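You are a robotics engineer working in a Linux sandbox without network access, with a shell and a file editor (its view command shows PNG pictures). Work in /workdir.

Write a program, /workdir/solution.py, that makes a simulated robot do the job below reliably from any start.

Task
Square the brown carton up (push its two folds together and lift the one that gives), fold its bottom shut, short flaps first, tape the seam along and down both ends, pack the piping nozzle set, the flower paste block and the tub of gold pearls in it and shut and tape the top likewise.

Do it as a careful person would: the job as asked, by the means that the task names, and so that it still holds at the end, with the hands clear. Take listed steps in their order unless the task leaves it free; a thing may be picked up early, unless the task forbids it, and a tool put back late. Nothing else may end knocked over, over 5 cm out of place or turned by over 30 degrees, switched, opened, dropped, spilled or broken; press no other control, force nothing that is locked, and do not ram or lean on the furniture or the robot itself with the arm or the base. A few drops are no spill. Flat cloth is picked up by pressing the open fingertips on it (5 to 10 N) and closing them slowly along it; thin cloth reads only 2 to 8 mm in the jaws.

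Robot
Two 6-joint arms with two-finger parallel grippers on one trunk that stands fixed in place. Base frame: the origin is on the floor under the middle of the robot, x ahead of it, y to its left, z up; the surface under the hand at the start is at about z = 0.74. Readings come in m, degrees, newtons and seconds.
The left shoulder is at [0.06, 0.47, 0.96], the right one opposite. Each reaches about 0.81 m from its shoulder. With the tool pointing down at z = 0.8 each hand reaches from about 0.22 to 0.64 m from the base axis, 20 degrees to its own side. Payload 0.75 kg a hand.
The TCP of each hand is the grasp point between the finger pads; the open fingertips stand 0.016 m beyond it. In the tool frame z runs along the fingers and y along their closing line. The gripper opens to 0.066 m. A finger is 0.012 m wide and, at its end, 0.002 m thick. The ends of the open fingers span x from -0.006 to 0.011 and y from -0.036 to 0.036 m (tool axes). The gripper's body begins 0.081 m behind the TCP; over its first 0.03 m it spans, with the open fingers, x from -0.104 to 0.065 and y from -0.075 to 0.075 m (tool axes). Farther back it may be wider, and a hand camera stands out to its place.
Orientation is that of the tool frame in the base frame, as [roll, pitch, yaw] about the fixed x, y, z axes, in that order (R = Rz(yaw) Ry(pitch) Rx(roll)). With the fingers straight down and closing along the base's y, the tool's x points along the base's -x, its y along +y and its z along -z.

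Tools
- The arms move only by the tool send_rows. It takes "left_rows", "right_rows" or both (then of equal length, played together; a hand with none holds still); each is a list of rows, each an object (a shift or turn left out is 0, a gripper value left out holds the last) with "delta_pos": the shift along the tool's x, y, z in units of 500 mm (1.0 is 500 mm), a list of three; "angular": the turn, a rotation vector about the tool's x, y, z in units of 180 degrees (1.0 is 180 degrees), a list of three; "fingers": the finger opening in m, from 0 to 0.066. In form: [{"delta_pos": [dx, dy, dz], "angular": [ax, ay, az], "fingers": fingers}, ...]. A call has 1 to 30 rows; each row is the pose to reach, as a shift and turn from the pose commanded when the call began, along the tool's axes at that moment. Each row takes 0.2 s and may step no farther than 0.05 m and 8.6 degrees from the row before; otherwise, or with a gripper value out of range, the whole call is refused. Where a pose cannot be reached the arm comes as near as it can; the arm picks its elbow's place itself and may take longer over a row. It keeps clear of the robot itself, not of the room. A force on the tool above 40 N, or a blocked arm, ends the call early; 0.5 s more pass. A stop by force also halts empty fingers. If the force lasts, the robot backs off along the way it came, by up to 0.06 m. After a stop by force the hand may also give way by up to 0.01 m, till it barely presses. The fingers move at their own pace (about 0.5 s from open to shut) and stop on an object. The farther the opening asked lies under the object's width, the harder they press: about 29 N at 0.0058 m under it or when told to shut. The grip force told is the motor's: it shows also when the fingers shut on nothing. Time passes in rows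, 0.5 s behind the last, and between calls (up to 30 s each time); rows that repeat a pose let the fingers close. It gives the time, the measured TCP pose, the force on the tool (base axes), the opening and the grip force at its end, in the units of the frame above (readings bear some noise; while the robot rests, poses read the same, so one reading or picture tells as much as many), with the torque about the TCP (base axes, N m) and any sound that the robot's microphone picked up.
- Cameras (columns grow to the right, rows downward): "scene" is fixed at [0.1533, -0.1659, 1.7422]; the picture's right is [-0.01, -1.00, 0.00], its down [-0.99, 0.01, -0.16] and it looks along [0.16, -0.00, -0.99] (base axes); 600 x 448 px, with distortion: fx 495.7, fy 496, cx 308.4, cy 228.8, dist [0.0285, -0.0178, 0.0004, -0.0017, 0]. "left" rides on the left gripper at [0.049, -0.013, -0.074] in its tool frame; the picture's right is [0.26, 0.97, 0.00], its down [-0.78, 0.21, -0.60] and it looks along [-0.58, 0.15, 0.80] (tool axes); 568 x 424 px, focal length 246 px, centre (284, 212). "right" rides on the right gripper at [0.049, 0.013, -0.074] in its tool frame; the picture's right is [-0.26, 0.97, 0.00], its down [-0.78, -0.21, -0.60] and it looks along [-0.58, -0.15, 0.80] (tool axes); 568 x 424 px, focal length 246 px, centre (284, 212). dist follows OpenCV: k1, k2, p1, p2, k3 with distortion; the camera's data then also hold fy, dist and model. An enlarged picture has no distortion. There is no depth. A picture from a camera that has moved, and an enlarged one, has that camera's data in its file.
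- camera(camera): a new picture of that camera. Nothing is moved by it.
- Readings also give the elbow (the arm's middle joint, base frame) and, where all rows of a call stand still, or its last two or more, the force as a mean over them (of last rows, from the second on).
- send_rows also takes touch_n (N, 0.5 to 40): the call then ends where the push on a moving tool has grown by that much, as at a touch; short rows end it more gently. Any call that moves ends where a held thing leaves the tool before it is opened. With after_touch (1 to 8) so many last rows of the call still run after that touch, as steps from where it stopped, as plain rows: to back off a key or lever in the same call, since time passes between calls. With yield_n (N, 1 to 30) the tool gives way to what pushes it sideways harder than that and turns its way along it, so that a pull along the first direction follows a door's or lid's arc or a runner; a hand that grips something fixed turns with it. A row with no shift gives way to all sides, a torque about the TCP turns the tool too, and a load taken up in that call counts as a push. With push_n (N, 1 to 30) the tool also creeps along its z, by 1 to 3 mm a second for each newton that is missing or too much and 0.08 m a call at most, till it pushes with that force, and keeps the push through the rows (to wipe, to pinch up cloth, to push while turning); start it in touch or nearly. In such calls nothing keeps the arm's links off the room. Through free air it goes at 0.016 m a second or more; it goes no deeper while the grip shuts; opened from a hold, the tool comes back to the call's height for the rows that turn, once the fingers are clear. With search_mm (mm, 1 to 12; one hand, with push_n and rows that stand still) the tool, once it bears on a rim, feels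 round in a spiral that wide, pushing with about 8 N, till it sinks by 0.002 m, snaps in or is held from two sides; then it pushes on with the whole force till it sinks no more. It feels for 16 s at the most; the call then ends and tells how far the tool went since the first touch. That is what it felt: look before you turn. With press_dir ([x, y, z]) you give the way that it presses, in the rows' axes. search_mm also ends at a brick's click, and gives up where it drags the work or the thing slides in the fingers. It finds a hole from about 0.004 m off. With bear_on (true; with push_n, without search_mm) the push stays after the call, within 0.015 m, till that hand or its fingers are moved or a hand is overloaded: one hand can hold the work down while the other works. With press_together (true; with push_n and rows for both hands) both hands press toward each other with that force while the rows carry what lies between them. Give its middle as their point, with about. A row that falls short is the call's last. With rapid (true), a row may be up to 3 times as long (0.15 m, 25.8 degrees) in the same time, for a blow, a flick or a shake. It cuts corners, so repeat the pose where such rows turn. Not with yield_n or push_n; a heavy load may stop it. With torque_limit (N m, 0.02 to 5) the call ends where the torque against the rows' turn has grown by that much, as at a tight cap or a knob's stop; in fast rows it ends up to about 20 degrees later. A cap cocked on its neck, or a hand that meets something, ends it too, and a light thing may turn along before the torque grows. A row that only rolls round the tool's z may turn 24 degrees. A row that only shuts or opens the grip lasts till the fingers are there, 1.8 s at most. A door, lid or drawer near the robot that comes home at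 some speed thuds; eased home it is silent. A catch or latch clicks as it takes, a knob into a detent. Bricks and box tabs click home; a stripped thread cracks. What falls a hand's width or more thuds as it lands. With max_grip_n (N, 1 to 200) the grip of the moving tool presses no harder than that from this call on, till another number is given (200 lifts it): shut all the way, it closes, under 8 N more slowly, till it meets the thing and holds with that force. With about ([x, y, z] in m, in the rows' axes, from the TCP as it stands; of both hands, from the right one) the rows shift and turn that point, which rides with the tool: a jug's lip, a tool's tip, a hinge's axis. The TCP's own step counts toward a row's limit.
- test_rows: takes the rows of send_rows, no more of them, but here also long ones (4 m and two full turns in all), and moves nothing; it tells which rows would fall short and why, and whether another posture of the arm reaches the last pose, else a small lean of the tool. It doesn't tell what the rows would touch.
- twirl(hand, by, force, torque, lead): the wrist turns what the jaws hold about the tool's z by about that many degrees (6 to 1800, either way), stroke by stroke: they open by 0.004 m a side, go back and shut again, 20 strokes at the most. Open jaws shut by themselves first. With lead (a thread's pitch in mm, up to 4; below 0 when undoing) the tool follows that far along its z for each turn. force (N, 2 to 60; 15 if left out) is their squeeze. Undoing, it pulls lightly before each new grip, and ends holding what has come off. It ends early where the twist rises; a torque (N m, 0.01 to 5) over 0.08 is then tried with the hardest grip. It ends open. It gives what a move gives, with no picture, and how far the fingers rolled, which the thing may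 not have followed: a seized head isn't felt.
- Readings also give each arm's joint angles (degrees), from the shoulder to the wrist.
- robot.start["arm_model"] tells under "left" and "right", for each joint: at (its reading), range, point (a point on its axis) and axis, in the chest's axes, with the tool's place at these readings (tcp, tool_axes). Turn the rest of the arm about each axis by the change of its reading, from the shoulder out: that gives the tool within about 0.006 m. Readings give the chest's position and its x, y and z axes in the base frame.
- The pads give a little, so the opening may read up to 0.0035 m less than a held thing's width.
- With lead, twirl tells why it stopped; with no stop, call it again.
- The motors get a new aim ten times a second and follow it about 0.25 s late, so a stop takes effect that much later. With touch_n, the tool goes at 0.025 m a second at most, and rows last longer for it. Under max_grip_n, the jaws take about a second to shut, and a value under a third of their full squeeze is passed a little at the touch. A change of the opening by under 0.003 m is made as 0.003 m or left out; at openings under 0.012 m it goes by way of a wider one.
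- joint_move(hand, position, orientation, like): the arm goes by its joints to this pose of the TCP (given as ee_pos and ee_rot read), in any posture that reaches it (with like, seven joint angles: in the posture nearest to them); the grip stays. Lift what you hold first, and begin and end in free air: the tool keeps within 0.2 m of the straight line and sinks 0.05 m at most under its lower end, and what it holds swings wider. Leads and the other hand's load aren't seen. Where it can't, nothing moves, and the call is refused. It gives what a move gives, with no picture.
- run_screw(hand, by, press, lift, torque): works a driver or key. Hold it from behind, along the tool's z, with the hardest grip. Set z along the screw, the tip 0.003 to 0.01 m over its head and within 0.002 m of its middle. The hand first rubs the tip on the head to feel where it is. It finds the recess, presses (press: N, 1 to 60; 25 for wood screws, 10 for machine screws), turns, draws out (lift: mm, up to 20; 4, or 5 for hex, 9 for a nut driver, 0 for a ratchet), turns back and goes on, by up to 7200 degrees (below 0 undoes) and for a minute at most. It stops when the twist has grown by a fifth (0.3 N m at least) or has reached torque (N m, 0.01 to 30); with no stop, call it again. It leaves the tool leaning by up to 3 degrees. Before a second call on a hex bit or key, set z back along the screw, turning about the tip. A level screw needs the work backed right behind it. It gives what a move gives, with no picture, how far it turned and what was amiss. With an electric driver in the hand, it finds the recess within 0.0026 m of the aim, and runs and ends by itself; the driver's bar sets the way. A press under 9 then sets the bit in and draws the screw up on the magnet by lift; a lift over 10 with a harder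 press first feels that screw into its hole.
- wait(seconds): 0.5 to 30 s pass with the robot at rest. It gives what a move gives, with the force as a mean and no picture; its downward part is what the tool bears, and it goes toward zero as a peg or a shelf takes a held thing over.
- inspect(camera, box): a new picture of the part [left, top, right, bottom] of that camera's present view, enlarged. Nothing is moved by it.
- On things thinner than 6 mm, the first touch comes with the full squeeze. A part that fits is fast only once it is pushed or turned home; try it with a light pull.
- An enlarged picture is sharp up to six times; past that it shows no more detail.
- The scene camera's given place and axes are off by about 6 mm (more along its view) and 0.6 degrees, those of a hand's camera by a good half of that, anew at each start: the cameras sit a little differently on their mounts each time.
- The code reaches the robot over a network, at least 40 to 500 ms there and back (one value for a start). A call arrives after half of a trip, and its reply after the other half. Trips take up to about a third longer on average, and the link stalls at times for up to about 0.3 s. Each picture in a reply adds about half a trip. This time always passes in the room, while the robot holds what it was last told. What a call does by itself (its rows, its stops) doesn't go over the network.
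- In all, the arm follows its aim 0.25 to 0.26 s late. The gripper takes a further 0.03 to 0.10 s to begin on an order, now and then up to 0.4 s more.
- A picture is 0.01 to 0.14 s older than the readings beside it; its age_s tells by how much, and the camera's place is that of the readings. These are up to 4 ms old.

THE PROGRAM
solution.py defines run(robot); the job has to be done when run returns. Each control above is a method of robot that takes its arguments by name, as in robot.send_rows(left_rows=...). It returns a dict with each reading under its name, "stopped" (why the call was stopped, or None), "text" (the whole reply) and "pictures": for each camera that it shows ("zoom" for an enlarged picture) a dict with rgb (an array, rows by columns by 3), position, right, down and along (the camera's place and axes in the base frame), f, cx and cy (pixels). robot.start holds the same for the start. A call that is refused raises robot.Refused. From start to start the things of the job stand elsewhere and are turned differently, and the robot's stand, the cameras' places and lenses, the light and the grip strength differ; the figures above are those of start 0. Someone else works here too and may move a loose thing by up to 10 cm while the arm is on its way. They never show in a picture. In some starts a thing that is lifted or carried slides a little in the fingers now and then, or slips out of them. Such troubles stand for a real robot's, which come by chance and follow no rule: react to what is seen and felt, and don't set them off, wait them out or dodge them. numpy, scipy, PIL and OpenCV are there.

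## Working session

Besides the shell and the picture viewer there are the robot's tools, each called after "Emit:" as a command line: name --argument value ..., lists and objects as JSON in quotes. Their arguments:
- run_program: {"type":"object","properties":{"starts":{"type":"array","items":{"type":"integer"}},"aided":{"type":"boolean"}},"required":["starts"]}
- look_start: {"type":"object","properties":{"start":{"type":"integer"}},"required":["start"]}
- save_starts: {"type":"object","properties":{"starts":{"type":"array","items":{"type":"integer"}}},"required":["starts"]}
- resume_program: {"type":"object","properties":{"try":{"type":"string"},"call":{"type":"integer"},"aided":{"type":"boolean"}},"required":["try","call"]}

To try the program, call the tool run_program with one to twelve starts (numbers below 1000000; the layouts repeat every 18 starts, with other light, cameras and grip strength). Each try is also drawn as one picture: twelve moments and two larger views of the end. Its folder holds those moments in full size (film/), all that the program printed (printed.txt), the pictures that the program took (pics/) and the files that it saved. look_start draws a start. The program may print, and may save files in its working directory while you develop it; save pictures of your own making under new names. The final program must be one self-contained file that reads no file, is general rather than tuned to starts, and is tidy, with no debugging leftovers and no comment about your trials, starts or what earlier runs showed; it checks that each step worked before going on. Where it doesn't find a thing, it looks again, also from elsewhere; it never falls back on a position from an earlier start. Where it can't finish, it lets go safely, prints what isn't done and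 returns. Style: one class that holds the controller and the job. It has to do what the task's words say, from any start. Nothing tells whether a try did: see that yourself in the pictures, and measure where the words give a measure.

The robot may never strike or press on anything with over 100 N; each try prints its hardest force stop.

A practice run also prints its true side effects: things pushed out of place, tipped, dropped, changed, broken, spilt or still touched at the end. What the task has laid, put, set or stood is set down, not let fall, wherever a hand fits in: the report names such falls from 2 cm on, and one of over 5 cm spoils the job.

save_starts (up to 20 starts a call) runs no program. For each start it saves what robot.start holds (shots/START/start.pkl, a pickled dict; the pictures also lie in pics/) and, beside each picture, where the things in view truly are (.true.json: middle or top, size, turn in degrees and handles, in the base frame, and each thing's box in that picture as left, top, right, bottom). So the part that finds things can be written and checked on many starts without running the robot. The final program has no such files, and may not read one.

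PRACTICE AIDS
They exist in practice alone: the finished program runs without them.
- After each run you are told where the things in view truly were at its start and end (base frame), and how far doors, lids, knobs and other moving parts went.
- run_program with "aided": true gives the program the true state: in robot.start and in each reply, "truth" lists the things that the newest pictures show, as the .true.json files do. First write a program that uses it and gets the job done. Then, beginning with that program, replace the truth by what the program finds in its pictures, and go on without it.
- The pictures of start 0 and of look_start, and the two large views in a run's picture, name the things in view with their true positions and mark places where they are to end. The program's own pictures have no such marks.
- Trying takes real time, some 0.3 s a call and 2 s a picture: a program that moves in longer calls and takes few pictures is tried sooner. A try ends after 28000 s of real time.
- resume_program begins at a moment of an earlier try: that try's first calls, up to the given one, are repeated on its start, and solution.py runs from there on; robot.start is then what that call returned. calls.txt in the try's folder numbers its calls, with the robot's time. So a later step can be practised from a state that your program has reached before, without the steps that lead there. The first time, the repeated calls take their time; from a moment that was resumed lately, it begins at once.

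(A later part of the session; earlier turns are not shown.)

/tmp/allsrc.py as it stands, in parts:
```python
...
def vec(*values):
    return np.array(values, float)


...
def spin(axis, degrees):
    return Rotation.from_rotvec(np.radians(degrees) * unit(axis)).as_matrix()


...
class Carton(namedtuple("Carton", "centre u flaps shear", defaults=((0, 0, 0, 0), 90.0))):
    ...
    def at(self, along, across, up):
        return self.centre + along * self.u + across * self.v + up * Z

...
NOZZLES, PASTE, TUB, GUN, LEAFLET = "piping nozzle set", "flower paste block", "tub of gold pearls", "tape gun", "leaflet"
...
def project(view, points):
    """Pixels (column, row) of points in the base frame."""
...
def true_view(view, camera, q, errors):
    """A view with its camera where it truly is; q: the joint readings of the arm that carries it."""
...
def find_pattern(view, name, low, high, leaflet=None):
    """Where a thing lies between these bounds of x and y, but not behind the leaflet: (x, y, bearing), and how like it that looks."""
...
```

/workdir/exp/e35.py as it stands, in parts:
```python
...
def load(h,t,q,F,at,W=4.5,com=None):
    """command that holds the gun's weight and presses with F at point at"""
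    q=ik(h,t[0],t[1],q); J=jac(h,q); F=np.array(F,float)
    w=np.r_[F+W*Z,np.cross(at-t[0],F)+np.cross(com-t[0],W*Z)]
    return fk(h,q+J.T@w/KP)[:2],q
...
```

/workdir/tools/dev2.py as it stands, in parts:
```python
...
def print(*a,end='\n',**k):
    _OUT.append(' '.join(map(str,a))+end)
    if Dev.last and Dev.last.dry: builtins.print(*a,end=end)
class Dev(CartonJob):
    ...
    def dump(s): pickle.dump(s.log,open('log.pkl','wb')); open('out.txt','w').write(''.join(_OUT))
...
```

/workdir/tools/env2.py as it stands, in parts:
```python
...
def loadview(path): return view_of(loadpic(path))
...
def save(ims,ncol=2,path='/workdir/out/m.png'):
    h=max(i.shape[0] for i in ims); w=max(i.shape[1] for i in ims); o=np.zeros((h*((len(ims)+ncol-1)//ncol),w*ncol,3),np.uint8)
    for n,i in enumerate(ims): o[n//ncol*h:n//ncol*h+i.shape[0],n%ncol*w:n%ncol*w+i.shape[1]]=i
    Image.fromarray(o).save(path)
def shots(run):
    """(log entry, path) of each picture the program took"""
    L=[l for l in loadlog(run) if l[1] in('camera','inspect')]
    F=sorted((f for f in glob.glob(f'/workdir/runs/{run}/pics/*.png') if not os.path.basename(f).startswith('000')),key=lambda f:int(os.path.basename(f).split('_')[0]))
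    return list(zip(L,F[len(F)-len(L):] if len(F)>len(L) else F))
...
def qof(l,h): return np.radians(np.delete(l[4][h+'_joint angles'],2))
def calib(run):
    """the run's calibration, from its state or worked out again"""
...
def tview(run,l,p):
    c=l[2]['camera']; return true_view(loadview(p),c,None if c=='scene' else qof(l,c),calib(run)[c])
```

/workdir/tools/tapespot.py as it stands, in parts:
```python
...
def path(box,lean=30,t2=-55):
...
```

View /workdir/out/m.png

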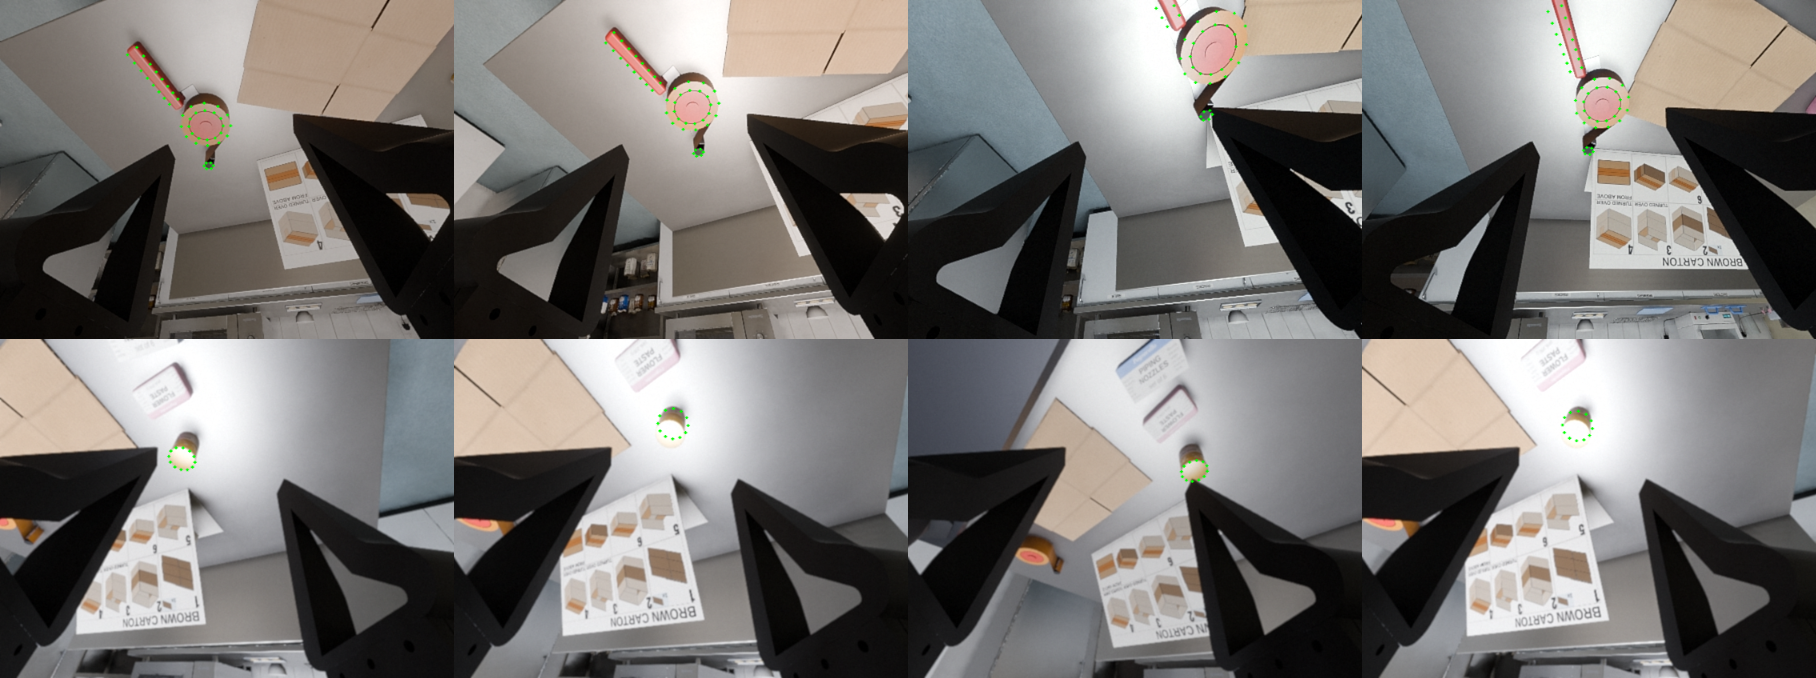

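```bash
cd /workdir; cat > /tmp/a.py <<'E'
import warnings; warnings.simplefilter('ignore')
exec(open('/workdir/tools/env2.py').read())
ims=[]
for run,ns in(('072_start101',(45,72,439,455,458,471,416)),('072_start201',(34,59,77,80)),('072_start108',(57,59,67)),('072_start200',(38,48))):
    for l,f in shots(run):
        if l[0] in ns:
            v=tview(run,l,f); n=PASTE if l[0] in(416,38,48) else TUB; t=[t for t in l[3] if t['name']==n]
            if not t: continue
            print(run,l[0],{k:x for k,x in t[0].items() if k not in('name','box')})
            c=project(v,vec(*t[0]['centre'])); r=int(v.f[0]*0.075/((vec(*t[0]['centre'])-v.p)@v.R[:,2])); c=np.round(c).astype(int)
            im=np.pad(v.rgb,[(r+200,r+200),(r+200,r+200),(0,0)])[c[1]+200:c[1]+200+2*r,c[0]+200:c[0]+200+2*r]; ims.append(cv2.resize(im,(280,280),interpolation=cv2.INTER_CUBIC))
save(ims,6)
E
python3 /tmp/a.py
```

```text
072_start101 45 {'centre': [0.445, 0.105, 0.772], 'size': [0.048, 0.048, 0.064], 'yaw': -90.0, 'tilt': 0, 'foot_top_z': [0.74, 0.804]}
072_start101 72 {'centre': [0.445, 0.105, 0.772], 'size': [0.048, 0.048, 0.064], 'yaw': -90.0, 'tilt': 0, 'foot_top_z': [0.74, 0.804]}
072_start101 416 {'centre': [0.482, 0.383, 0.757], 'size': [0.085, 0.05, 0.034], 'yaw': 90.0, 'tilt': 0, 'foot_top_z': [0.74, 0.774]}
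072_start101 439 {'centre': [0.509, 0.25, 0.772], 'size': [0.048, 0.048, 0.064], 'yaw': -93.0, 'tilt': 0, 'foot_top_z': [0.74, 0.804]}
072_start101 455 {'centre': [0.572, 0.249, 0.764], 'size': [0.048, 0.048, 0.064], 'yaw': -90.0, 'tilt': 89, 'foot_top_z': [0.734, 0.794]}
072_start101 458 {'centre': [0.572, 0.249, 0.764], 'size': [0.048, 0.048, 0.064], 'yaw': -90.0, 'tilt': 89, 'foot_top_z': [0.734, 0.794]}
072_start101 471 {'centre': [0.571, 0.249, 0.764], 'size': [0.048, 0.048, 0.064], 'yaw': -89.0, 'tilt': 89, 'foot_top_z': [0.734, 0.793]}
072_start201 34 {'centre': [0.553, 0.106, 0.772], 'size': [0.048, 0.048, 0.064], 'yaw': -63.0, 'tilt': 0, 'foot_top_z': [0.74, 0.804]}
072_start201 59 {'centre': [0.553, 0.106, 0.772], 'size': [0.048, 0.048, 0.064], 'yaw': -63.0, 'tilt': 0, 'foot_top_z': [0.74, 0.804]}
072_start201 77 {'centre': [0.51, 0.194, 0.772], 'size': [0.048, 0.048, 0.064], 'yaw': -97.0, 'tilt': 0, 'foot_top_z': [0.74, 0.804]}
072_start201 80 {'centre': [0.51, 0.194, 0.772], 'size': [0.048, 0.048, 0.064], 'yaw': -97.0, 'tilt': 0, 'foot_top_z': [0.74, 0.804]}
072_start108 57 {'centre': [0.445, 0.055, 0.772], 'size': [0.048, 0.048, 0.064], 'yaw': -90.0, 'tilt': 0, 'foot_top_z': [0.74, 0.804]}
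072_start108 59 {'centre': [0.445, 0.055, 0.772], 'size': [0.048, 0.048, 0.064], 'yaw': -90.0, 'tilt': 0, 'foot_top_z': [0.74, 0.804]}
072_start108 67 {'centre': [0.445, 0.055, 0.772], 'size': [0.048, 0.048, 0.064], 'yaw': -90.0, 'tilt': 0, 'foot_top_z': [0.74, 0.804]}
072_start200 38 {'centre': [0.41, 0.108, 0.757], 'size': [0.085, 0.05, 0.034], 'yaw': 78.0, 'tilt': 0, 'foot_top_z': [0.74, 0.774]}
072_start200 48 {'centre': [0.422, 0.166, 0.757], 'size': [0.085, 0.05, 0.034], 'yaw': 79.0, 'tilt': 0, 'foot_top_z': [0.74, 0.774]}
```

View /workdir/out/m.png

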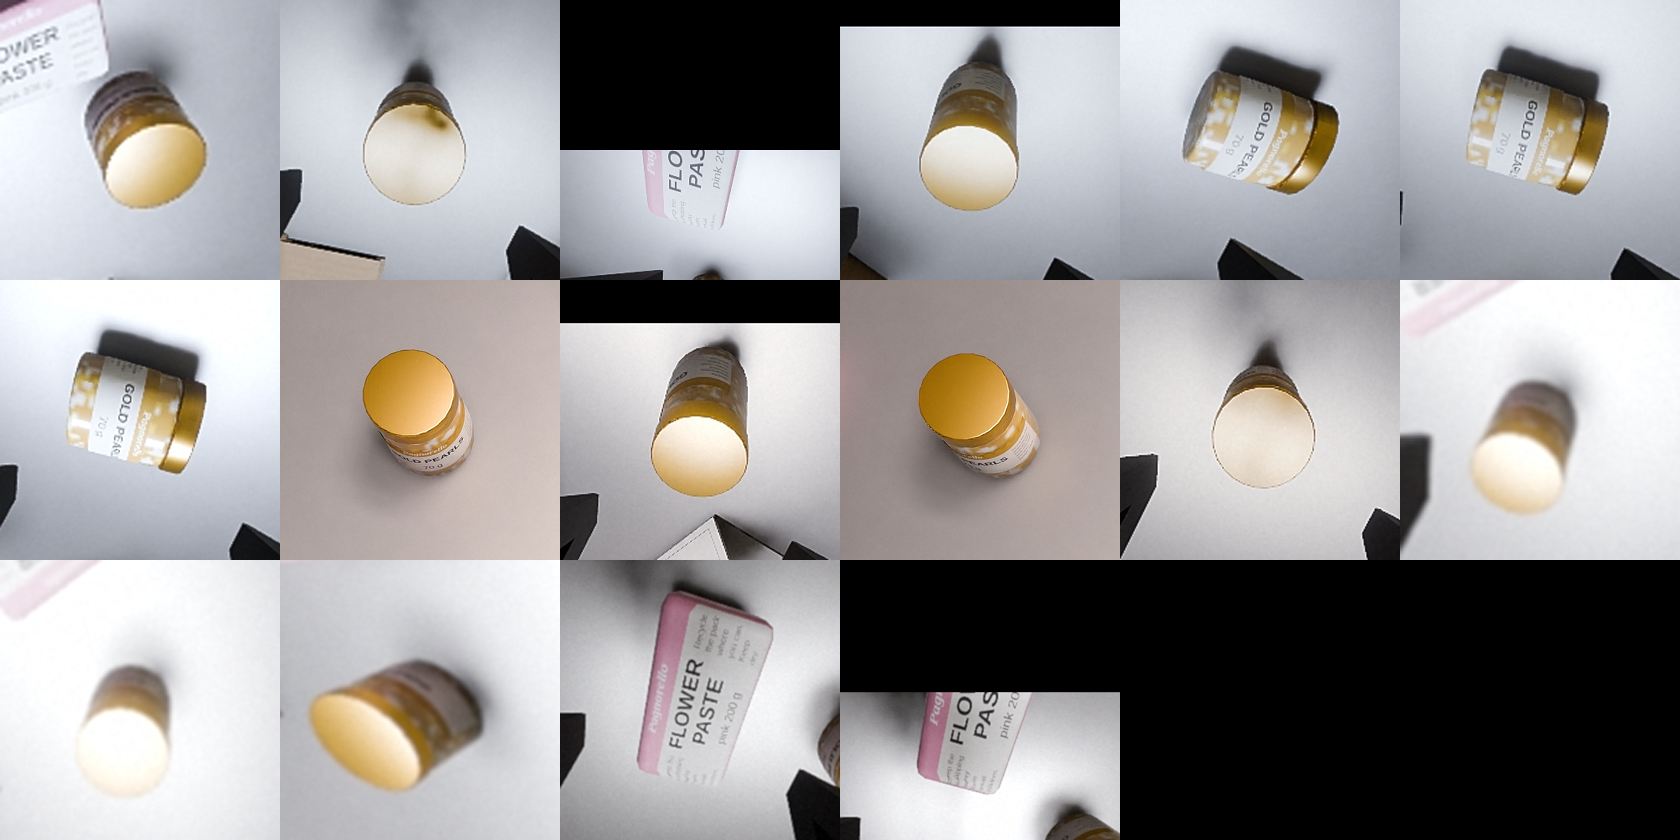

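```bash
cd /workdir; cp -r src /tmp/src_ctx15; cat > tools/tubchk.py <<'E'
import warnings; warnings.simplefilter('ignore')
exec(open('/workdir/tools/env2.py').read())
import re
from multiprocessing import Pool
what=sys.argv[1]; N={'tub':TUB,'tape':GUN,'flow':PASTE,'pipi':NOZZLES}[what]; TN='red tape gun' if N==GUN else N
f=f'/workdir/out/set_{what}.pkl'
if not os.path.exists(f):
    D=[]
    for r in sorted(glob.glob('/workdir/runs/06[12]_*')+glob.glob('/workdir/runs/07[02-9]_*')):
        run=os.path.basename(r)
        if not os.path.exists(r+'/out.txt') or not os.path.exists(r+'/log.pkl'): continue
        txt=open(r+'/out.txt').read(); ns=[int(x) for x in re.findall(r'(\d+) (?:hover|seek) '+what,txt)]; m=re.search(r'cal \[(.*?)\]',txt)
        if not m: continue
        shift=np.array(m[1].split(),float)[:2]/1e3
        ns+={('072_start108','tub'):[57,59,61,63,65,67,69,71],('072_start31','tape'):[40,42,44,46,48],('072_start138','tape'):[33,35]}.get((run,what),[])
        for l,p in shots(run):
            T={t['name']:t for t in l[3] or []}
            if l[0] in ns and TN in T:
                c=l[2]['camera']; t=T[TN]; at=vec(*t['centre'])+(spin(Z,t['yaw'])@vec(.0365,.0105,0) if N==GUN else 0)
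                try: E=calib(run)[c]
                except Exception: continue
                D.append((run[:3]+'_'+run[9:]+c[0]+str(l[0]),p,(c,None if c=='scene' else qof(l,c)),E,at[:2]+shift,t['tilt']))
    pickle.dump(D,open(f,'wb'))
D=pickle.load(open(f,'rb'))
if N==GUN: D=[d for k,d in enumerate(D) if k%3==0 or d[0].startswith('072')]
def one(d):
    n,p,cq,E,c,tilt=d; v=true_view(loadview(p),*cq,E); out=[n,tilt]
    for name in [N]+([TOPPLED] if N==TUB and 'TOPPLED' in globals() else []):
        x,q=find_pattern(v,name,c-0.07,c+0.07); out+=[float(q),np.linalg.norm(x[:2]-c)*1e3,x[2]]
    return out
with Pool(2) as P: Q=P.map(one,D)
up=[q for q in Q if q[1]<20]
print(len(up),'q pct',np.percentile([q[2] for q in up],[0,5,10,25,50]).round(2),'err pct',np.percentile([q[3] for q in up],[50,90,100]).round(1))
fmt=lambda q:q[0]+' '+' '.join('q%.2f e%.0f b%.0f'%tuple(q[k:k+3]) for k in range(2,len(q),3))
for q in sorted(up,key=lambda q:q[2])[:10]: print(fmt(q))
print('far:',*[fmt(q) for q in up if q[3]>9],sep='\n  ')
if len(Q[0])>5: print('closest calls:',*[fmt(q) for q in sorted(up,key=lambda q:q[2]-q[5])[:6]],sep='\n  ')
print('lying:',*[fmt(q) for q in Q if q[1]>=20],sep='\n  ')
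E
time python3 tools/tubchk.py tub; time python3 tools/tubchk.py tape
```

```text
102 q pct [0.11 0.51 0.81 1.14 1.85] err pct [  2.7   9.5 119.8]
072_201l73 q0.11 e47 b4
062_25l71 q0.17 e29 b4
061_1l69 q0.44 e120 b4
072_108l73 q0.49 e6 b-8
072_108l96 q0.51 e9 b-2
072_108l63 q0.51 e6 b-9
072_108l59 q0.53 e10 b-6
072_108l69 q0.56 e10 b-8
072_108l65 q0.57 e10 b4
061_12l60 q0.78 e3 b7
far:
  061_1l69 q0.44 e120 b4
  061_6l382 q1.89 e11 b-6
  062_18l398 q1.94 e14 b0
  062_25l61 q2.26 e10 b-5
  062_25l71 q0.17 e29 b4
  072_108l57 q0.86 e9 b-11
  072_108l59 q0.53 e10 b-6
  072_108l65 q0.57 e10 b4
  072_108l67 q2.05 e9 b-4
  072_108l69 q0.56 e10 b-8
  072_108l71 q1.82 e11 b-6
  072_108l96 q0.51 e9 b-2
  072_201l73 q0.11 e47 b4
  072_25l61 q2.25 e10 b-4
lying:
  072_101l455 q1.29 e18 b11
  072_101l458 q1.22 e25 b6
  072_101l471 q1.19 e25 b7
  072_101l484 q1.19 e26 b7
89 q pct [0.18 0.99 1.14 1.7  1.76] err pct [ 2.8  7.1 86.9]
072_138r39 q0.18 e61 b44
072_138r52 q0.20 e52 b46
061_14r275 q0.63 e87 b60
072_31r48 q0.80 e5 b13
072_138r33 q0.98 e4 b26
061_14r301 q1.01 e1 b38
072_31r50 q1.11 e4 b14
072_31r67 q1.11 e4 b14
072_31r42 q1.13 e4 b14
072_31r46 q1.14 e4 b14
far:
  061_14r275 q0.63 e87 b60
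  062_18r505 q2.03 e12 b11
  062_18r608 q1.72 e11 b10
  072_108r37 q1.58 e11 b8
  072_138r39 q0.18 e61 b44
  072_138r52 q0.20 e52 b46
lying:
real	0m7.528s
user	0m12.311s
sys	0m0.941s

real	0m11.366s
user	0m19.690s
sys	0m0.824s
```

```bash
cd /workdir && wc -l src/*.py && cat src/b_x_match.py
```

```text
   210 src/a_geom.py
   118 src/b_things.py
   252 src/b_vision.py
    72 src/b_w_calib.py
   211 src/b_x_match.py
   275 src/c_ctrl.py
   116 src/d_survey.py
    98 src/e_items.py
   148 src/f_square.py
   148 src/g_flaps.py
   262 src/h_tape.py
    76 src/i_turn.py
    67 src/j_job.py
     4 src/z_run.py
  2057 total

# ---------------------------------------------------------------- the look of the things

# In a thing's own axes: its edges (points, each with the direction across it), and its patches
# (paint, weight, and points, each with the direction from which it counts); the first patch has to be there.
Pattern = namedtuple("Pattern", "edges patches")


def line(a, b, count=8):
    """Points along a level edge, each with the direction to its right."""
    points = np.linspace(a, b, 2 * count + 1)[1::2]
    return np.stack([points, np.tile(unit(np.cross(np.subtract(b, a), Z)), (count, 1))], 1)


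def ring(centre, radius, count=24):
    across = np.array([heading(a) for a in np.linspace(0, 360, count, endpoint=False)])
    return np.stack([centre + radius * across, across], 1)


def on_top(points):
    return np.stack([points, np.tile(Z, (len(points), 1))], 1)


def spots(xs, ys, z):
    return on_top(np.array(list(product(xs, ys, [z]))))


def behind(rim, gap):
    """Points outside a top's rim; they count where the thing's own side does not show."""
    return np.stack([rim[:, 0] + gap * rim[:, 1], -rim[:, 1]], 1)


def packet_pattern(name, paint):
    """A packet with a white label under a coloured band."""
    x, y, z = vec(*ITEMS[name][:3]) * (0.5, 0.5, 1)
    corners, along = [(-x, -y, z), (x, -y, z), (x, y, z), (-x, y, z)], np.linspace(-0.036, 0.036, 7)
    rim = np.vstack([line(corners[k - 1], corners[k]) for k in range(4)])
    return Pattern(np.vstack([rim, line((-x, 0.0133, z), (x, 0.0133, z))]), [
        (paint, 1.0, spots(along, (0.017, 0.022), z)), (paint, -1.0, spots(along, (-0.017, -0.005, 0.008), z)),
        (paint, -2.0, behind(rim[::2], 0.005)), ("print", 0.8, spots(along[2:5] * 1.3, (-0.005, 0.006), z)),
        ("white", 0.3, spots(along[[0, 1, 5, 6]], (-0.02, 0.008), z))])


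def leaflet_pattern():
    """Brown drawings on a white board that leans back; from the middle of its foot."""
    sides = [line((k, 0, 0), (k, 0.305, 0), 12) for k in (-0.21, 0.21)] + [line((-0.21, k, 0), (0.21, k, 0), 16) for k in (0.004, 0.305)]
    drawings = np.vstack([spots((x - 0.03, x, x + 0.03), (y - 0.01, y + 0.01), 0) for x, y in (
        (-0.145, 0.192), (-0.05, 0.192), (0.155, 0.235), (-0.05, 0.085), (0.052, 0.07), (0.155, 0.055), (0.155, 0.08))])
    margins, lean = spots(np.linspace(-0.09, 0.19, 10), (0.018, 0.125), 0), spin(X, 90 - LEAFLET_LEAN).T
    return Pattern(np.vstack(sides) @ lean, [("brown", 1.0, drawings @ lean), ("brown", -1.0, margins @ lean), ("white", 0.3, margins @ lean)])


def gun_pattern():
    """From the foot of the roll's axis: the orange roll round its red hub, the roller and the red handle."""
    top, (x, y, z) = 0.055 * Z, HANDLE_TOP + (GUN_LEVEL - TABLE) * Z
    sides = [line((x - 0.06, y + k, z), (x + 0.06, y + k, z), 16) for k in (-0.011, 0.011)]
    roll, handle = on_top(ring(top, 0.046, 16)[:, 0]), np.linspace(x - 0.058, x + 0.058, 10)
    return Pattern(np.vstack([ring(top, 0.054), ring(top, 0.0375), ring(ROLLER + top, 0.012, 12)] + sides), [
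        ("red", 0.4, on_top(ring(top, 0.026, 12)[:, 0])), ("gold", 0.3, roll), ("red", -0.3, roll), ("red", 0.6, spots(handle, (y,), z)),
        ("red", -0.6, behind(np.vstack([sides[0], line((x + 0.06, y + 0.011, z), (x - 0.06, y + 0.011, z), 16)])[::2], 0.005))])


LID = ring(0.064 * Z, 0.0235)
PATTERNS = {NOZZLES: packet_pattern(NOZZLES, "blue"), PASTE: packet_pattern(PASTE, "pink"), GUN: gun_pattern(), LEAFLET: leaflet_pattern(),
            TUB: Pattern(LID, [("gold", 0.7, on_top(ring(0.064 * Z, 0.015, 12)[:, 0])), ("gold", -1.5, behind(LID, 0.005)),
                               ("gold", 1.5, ring(0.056 * Z, 0.0235))])}
SURE = {NOZZLES: 1.5, PASTE: 1.5, TUB: 1.3, GUN: 1.4, LEAFLET: 1.25}   # the likeness from which a thing counts as found

# Where to seek a thing: the hand on its side, bounds of x and y, its bearings, and places for that hand's camera to look at.
WHERE = {name: ("left", (0.17, -0.12), (0.74, 0.5), range(0, 360, 15), ((0.42, 0.14), (0.3, 0.03), (0.56, 0.05), (0.48, 0.32), (0.28, 0.26)))
         for name in ITEMS}
WHERE[GUN] = "right", (0.25, -0.72), (0.68, -0.2), range(-50, 71, 10), ((0.44, -0.47), (0.42, -0.33), (0.45, -0.62))
WHERE[LEAFLET] = "right", (0.42, -0.42), (0.82, 0.1), range(-110, -69, 5), ((0.58, -0.15), (0.58, -0.28), (0.58, -0.02))


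def sight_of(name, place):
    """A pose from which a hand's camera would see this thing well, if it lay at this place."""
    hand, point = WHERE[name][0], vec(*place[:2], TABLE)
    if name == LEAFLET:
        return looking_at(hand, point + vec(0.06, 0, 0.11), 0, 60, 138, 0.42)
    return overlooking(hand, point, *((1.1, 0.14) if name == GUN else (1.04, 0.06)))


def paints(view, distance):
    """For each paint, how surely each pixel shows it; and the channels in which edges are sought."""
    def ramp(value, low, high):
        return np.clip((value - low) / (high - low), 0, 1)

    light, warm, green = colours(view)
    lit, stroke = ramp(light, 0.1, 0.3), max(1.0, 0.002 * view.f[0] / distance)
    thin = cv2.morphologyEx(np.log(light), cv2.MORPH_BLACKHAT, np.ones((2 * int(1.5 * stroke + 0.5) + 1,) * 2, np.uint8))
    faded = np.interp(light / np.percentile(light, 99.5), (0.68, 0.93), (1, 2.1))   # bright colours look pale
    maps = {"blue": ramp(-warm * faded, 0.1, 0.35) * lit,
            "pink": ramp(-green * faded, 0.06, 0.2) * ramp(warm, -0.15, -0.05) * ramp(-warm, -0.55, -0.35) * lit,
            "gold": ramp(warm, 0.05, 0.45) * ramp(green - 0.1 * warm, -0.05, 0.08) * lit,
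            "orange": ramp(warm, 0.45, 0.9) * ramp(green, -0.1, 0.05) * lit,
            "red": ramp(warm, 0.15, 0.4) * ramp(-green, 0.1, 0.3),
            "print": ramp(cv2.GaussianBlur(np.minimum(thin, 0.3), (0, 0), stroke), 0.02, 0.07) * ramp(-np.hypot(warm, green), -0.25, -0.1) * lit,
            "brown": ramp(warm, 0.05, 0.17),
            "dark": ramp(-light, -0.6, -0.3),
            "white": ramp(light, 0.6, 1.0) * ramp(-np.hypot(warm, green), -0.25, -0.1),
            "edge": np.dstack([np.log(light + 0.15), warm * lit, 0.7 * green * lit])}
    hidden = cv2.dilate((~view.rgb.any(2)).astype(np.uint8), np.ones((5, 5), np.uint8)) > 0
    for image in maps.values():
        image[hidden] = np.nan
    return {name: image.astype(np.float32) for name, image in maps.items()}


def likeness(view, maps, pattern, places, turns, width=None):
    """How well the pattern agrees with the picture at each of these poses; with edges of this width, if any."""
    def values(image, points):
        pixels = project(view, places[:, None] + points @ turns.transpose(0, 2, 1))
        return np.concatenate([sample(image, pixels[k:k + 30000]) for k in range(0, len(pixels), 30000)])

    parts, camera = [], np.einsum("kij,ki->kj", turns, view.p - places)
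    for paint, weight, patch in pattern.patches:
        counts = camera @ patch[:, 1].T > (patch[:, 0] * patch[:, 1]).sum(1)
        parts.append((counts * np.nan_to_num(weight * values(maps[paint], patch[:, 0]), nan=min(0, 0.2 * weight))).mean(1))
    if width:
        points, across = pattern.edges[:, 0], pattern.edges[:, 1] * width
        step = np.linalg.norm(values(maps["edge"], points + across) - values(maps["edge"], points - across), axis=2)
        parts.append(1.5 * np.nan_to_num(step / (step + 0.2), nan=0.3).mean(1))
    return sum(parts) * np.minimum(1, 0.55 + parts[0] / pattern.patches[0][1])


def climb(score, x, spread, rounds=12):
    """Seeks the best parameters near x; score(parameters, coarseness) rates many at once."""
    dice, cloud = np.random.default_rng(0), np.diag(np.square(spread))
    for coarseness in np.geomspace(1, 0.25, rounds):
        tried = dice.multivariate_normal(x, cloud, 60 * len(x))
        best = tried[np.argsort(-score(tried, coarseness))[:10 * len(x)]]
        x, cloud = best.mean(0), 0.3 * cloud + 0.7 * (best - x).T @ (best - x) / len(best)
    return x, score(x[None], 0.25)[0]


def find_pattern(view, name, low, high, leaflet=None):
    """Where a thing lies between these bounds of x and y, but not behind the leaflet: (x, y, bearing), and how like it that looks."""
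    maps, pattern = paints(view, view.p[2] - TABLE), PATTERNS[name]
    grain = 0.012 if name == LEAFLET else 0.006

    def score(x, coarseness=None):
        turns = Rotation.from_rotvec(np.radians(x[:, 2:]) * Z).as_matrix()
        return likeness(view, maps, pattern, np.c_[x[:, :2], np.full(len(x), TABLE)], turns, coarseness and 0.7 * grain * coarseness)

    grid = np.array(list(product(np.arange(low[0], high[0], grain), np.arange(low[1], high[1], grain), [0] if name == TUB else WHERE[name][3])))
    rough, found = score(grid), []
    if leaflet is not None:
        along, behind_it = ((grid[:, :2] - leaflet[:2]) @ spin(Z, leaflet[2])[:2, :2]).T
        rough[(np.abs(along) < 0.2) & (behind_it > -0.01)] = -9
    for _ in range(4):
        x = grid[rough.argmax()]
        found.append(climb(score, x, vec(0.7 * grain, 0.7 * grain, 5)))
        rough[(np.abs(grid - x) < (2.5 * grain, 2.5 * grain, 25)).all(1)] = -9
    return max(found, key=lambda f: f[1])


def held_pattern():
    """What the hand's camera sees of the gun in the jaws: the near side of the roll, and the handle."""
    top, (x, y, z) = 0.026 * Z, HANDLE_TOP
    rim, hub, foot = (ring(*r, 72) for r in ((top, 0.054), (top, 0.0375), (top - 0.05 * Z, 0.054)))
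    left, right = line((x + 0.06, y + 0.0102, z - 0.001), (x, y + 0.0102, z - 0.001), 16), line((x, y - 0.011, z - 0.004), (x + 0.06, y - 0.011, z - 0.004), 16)
    end = line((x + 0.0645, y - 0.007, z - 0.0015), (x + 0.0645, y + 0.007, z - 0.0015), 6)
    face, core = on_top(ring(top, 0.046, 72)[31:48, 0]), on_top(ring(top, 0.033, 72)[34:45, 0])
    return Pattern(np.vstack([rim[30:48], hub[32:46], foot[30:40], left, right, end]), [
        ("red", 0.5, spots(np.linspace(x, x + 0.061, 10), (y - 0.007, y + 0.007), z)), ("red", 0.3, core), ("red", -0.3, face), ("gold", 0.3, face),
        ("red", 0.3, spots((x + 0.062,), (y - 0.005, y, y + 0.005), z)), ("red", -0.4, spots((x + 0.069, x + 0.073), (y - 0.005, y, y + 0.005), z))])


def strip(points, zs, way):
    return np.array([(point + z * Z, way) for point in points for z in zs])


def roll_pattern(sight):
    """The gun's roll, seen about edge-on from this direction."""
    def arc(radius, half):
        return [radius * heading(bearing(sight) + a) for a in np.linspace(-half, half, 13)]

    across, face = (-0.018, -0.006, 0.007, 0.02), sight[2] > 0.12
    ends = [strip([0.054 * heading(bearing(sight) + a)], across, heading(bearing(sight) + a)) for a in (-90, 90)]
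    hub = [ring(0.026 * Z, 0.0375, 14)] if face else []
    return Pattern(np.vstack([strip(arc(0.054, 70), (-0.024, 0.026), Z), *ends, *hub]), [
        ("orange", 1.0, strip(arc(0.054, 70), across, sight)), ("orange", -0.5, strip(arc(0.054, 50), (-0.03,), sight)),
        ("red", 0.5, on_top(ring(0.026 * Z, 0.028, 12)[:, 0])) if face else ("orange", -0.5, strip(arc(0.054, 50), (0.036,), sight))])


def upright_pattern():
    """The gun nose down, seen edge-on from its front: handle, roll, the run of tape, roller and side plate."""
    front, roll = heading(235), [0.054 * heading(a) for a in range(240, 316, 10)]
    run, roller = np.linspace((0.075, -0.035, 0), ROLLER, 6), [ROLLER + 0.012 * heading(a) for a in (265, 285)]
    handle, across = np.linspace((-0.18, -0.0385, 0), (-0.125, -0.0385, 0), 6), (-0.016, -0.005, 0.007, 0.018)
    ends = [strip([centre + radius * heading(325)], across, heading(325)) for centre, radius in ((ZERO, 0.054), (ROLLER, 0.012))]
    return Pattern(np.vstack([strip([*roll, *run, *roller], (-0.024, 0.026), Z), strip(run, (-0.03,), Z), strip(handle, (-0.016, 0.018), Z), *ends]), [
        ("gold", 0.6, strip(roll[2:], across, front)), ("gold", 0.3, strip(roller, across, front)), ("gold", -0.3, strip(roll[2:], (0.032,), front)),
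        ("red", 0.5, strip(handle, (-0.011, 0.013), front)), ("red", -0.4, strip(handle, (-0.021, 0.024), front)),
        ("dark", 0.4, strip(run, (-0.027,), front)), ("dark", -0.3, strip(run[1:], (-0.019, 0.02), front))])


def fit_held(view, pattern, place, R, spread):
    """The pose of the gun in the jaws and how like it that looks; spread: how far it may be turned and shifted."""
    maps = paints(view, np.linalg.norm(place - view.p))

    def poses(x):
        turns = R @ Rotation.from_rotvec(x[:, :3]).as_matrix()
        return place + (GUN_GRIP + x[:, 3:]) @ R.T - turns @ GUN_GRIP, turns

    def score(x, coarseness):
        return likeness(view, maps, pattern, *poses(x), 0.004 * coarseness ** 1.3) - 0.01 * np.square(x / spread).sum(1)

    seeds = np.random.default_rng(0).normal(0, 1.2 * spread, (3000, 6))
    x, quality = max((climb(score, seed, 0.5 * spread, 16) for seed in seeds[np.argsort(-score(seeds, 1))[:4]]), key=lambda found: found[1])
    return *(a[0] for a in poses(x[None])), quality
```

```bash
cd /workdir && cat src/d_survey.py
```

```text
    # ------------------------------------------------------------ survey

    def sights(self, point, radius, hands):
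        """Pictures of a place, for as long as more are asked for: the scene camera's, then those of these free hands."""
        if self.overhead:
            yield self.look("scene", point, radius)
        for h in sorted(hands, key=lambda h: np.linalg.norm(point - shoulder(h))):
            before = self.want[h]
            self.go(**{h: overlooking(h, point, 1.18, np.interp(point[2], (TABLE, 0.8, 0.87), (0.21, 0.115, 0.075)))}, by_joints=True, rest=1)
            view = self.look(h)
            self.go(**{h: before}, by_joints=True)
            yield view

    def find(self, fit, point, radius, hands):
        """Looks at the carton till fit(view), which gives its place and the share of its outline found, convinces."""
        found = []
        for view in self.sights(point, radius, hands):
            found.append(fit(view))
            self.note_view(view, found[-1])
            if found[-1][1] > 0.6:
                break
        place, share = max(found, key=lambda f: f[1])
        self.note_share(share)
        self.expect(share > 0.35, "the carton is not seen")
        return place

    def find_flat(self, near):
        return self.find(fit_flat, vec(*near[:2], TABLE), 0.38, HANDS)

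    def find_tube(self, guess):
        return self.find(lambda view: fit_tube(view, guess), vec(*guess[:2], TABLE + 0.05) - 0.04 * heading(guess[2]), 0.3, HANDS)

    def find_carton(self, guess, hands):
        """The standing carton, near where it is expected and with its flaps about as they are believed to be."""
        return self.find(lambda view: fit_carton(view, guess), guess.centre, 0.22, hands)

    def calibrate(self):
        """Learns the offsets of joints and cameras by looking at the flat carton from several sides."""
        flat = self.find_flat(TABLE_MIDDLE)
        middle = vec(*flat[:2], TABLE + 0.005) - 0.075 * heading(flat[2])
        shots = [(self.look("scene", middle, 0.23), "scene", None)] if self.overhead else []
        for h in HANDS:
            for angles in SURVEY:
                self.go(**{h: looking_at(h, middle, *angles)}, by_joints=True, rest=1)
                shots.append((self.snap(h), h, self.read_joints(h)))
            self.rest(h)
        self.expect((np.abs(self.find_flat(TABLE_MIDDLE) - flat) < (0.008, 0.008, 2)).all(), "the carton was moved during the survey")
        errors, flat, sound = solve_errors(shots, flat)
        self.expect(sound, "the survey's pictures do not agree")
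        for h in HANDS:
            self.model[h] = self.model[h] + errors[h][:6] - self.errors[h][:6]
            self.want[h] = Goal(*forward(h, self.model[h])[:2])
        self.errors = errors
        return flat

    def confirm(self, shape, place):
        """With the hands near it, makes sure that the carton has not been moved from this place (x, y, bearing)."""
        if not self.overhead:
            return
        view, spread = self.look("scene", np.vstack(shape(place)).mean(0), 0.23), vec(0.02, 0.02, 5)
        here = fit_outline(view, shape, place, spread / 8, (4,), 2.5)[2]
        other, _, there = fit_outline(view, shape, rough_place(view, shape, place, range(-24, 25, 6)), spread, (20, 8, 3), 2.5)
        self.note_confirm(other - place, here, there)
        self.expect(there < here + 0.15 or (np.abs(other - place) < (0.012, 0.012, 6)).all(), "the carton has been moved")

    def confirm_carton(self):
        self.confirm(lambda x: self.box.moved(x).blocks(), np.r_[self.box.centre[:2], bearing(self.box.u)])

    def seek(self, name, closely=False):
        """Finds a thing anywhere: in the scene's picture unless told, else with a hand's camera from several places."""
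        def best(view, low, high):
            return find_pattern(view, name, low, high, None if name == LEAFLET else self.places[LEAFLET])

        def by_hand(where):
            self.go(**{hand: sight_of(name, where)}, by_joints=True, rest=1)
            return best(self.look(hand), low, high)

        hand, low, high, _, sights = WHERE[name]
        place, likeness = None, 0
        if self.overhead and not closely:
            place, likeness = best(self.look(), low, high)
            if name != LEAFLET:
                place, likeness = best(self.look("scene", vec(*place[:2], TABLE + 0.04), 0.2 if name == GUN else 0.09),
                                       place[:2] - 0.03, place[:2] + 0.03)
        for sight in (self.places[name], *sights) if name in self.places else sights:
            if likeness > SURE[name]:
                break
            place, likeness = by_hand(sight)
            if likeness > SURE[name] / 2 and np.linalg.norm(place[:2] - sight[:2]) > (0.06 if likeness < SURE[name] + 0.3 else 0.2):
                place, likeness = by_hand(place)
        self.note_found("seek", name, place, likeness)
        self.expect(likeness > SURE[name], f"the {name} is not seen")
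        self.places[name] = place

    def hover(self, hand, name, above):
        """Takes the hand over a thing, where above(place) is its goal, till its camera shows the thing there."""
        for _ in range(4):
            before = self.places[name]
            self.go(**{hand: above(before)}, by_joints=True, rest=1)
            self.settle(hand)
            place, likeness = find_pattern(self.look(hand), name, before[:2] - 0.11, before[:2] + 0.11, self.places[LEAFLET])
            self.note_found("hover", name, place, likeness)
            moved, turned = np.linalg.norm((place - before)[:2]), 0 if name == TUB else abs(wrap(place[2] - before[2], 180))
            if likeness > SURE[name] or likeness > SURE[name] / 2 and moved < 0.012 and turned < 6:
                self.places[name] = place
                if moved < 0.02 and turned < 15:
                    return place
            else:
                self.go(**{hand: shifted(self.want[hand], 0.08 * Z)})
                self.rest(hand)
                self.seek(name)
                if np.linalg.norm((self.places[name] - before)[:2]) < 0.008:
                    self.go(**{hand: above(self.places[name])}, by_joints=True, rest=1)
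                    return self.places[name]
        raise Setback(f"the {name} does not stay in its place")
```

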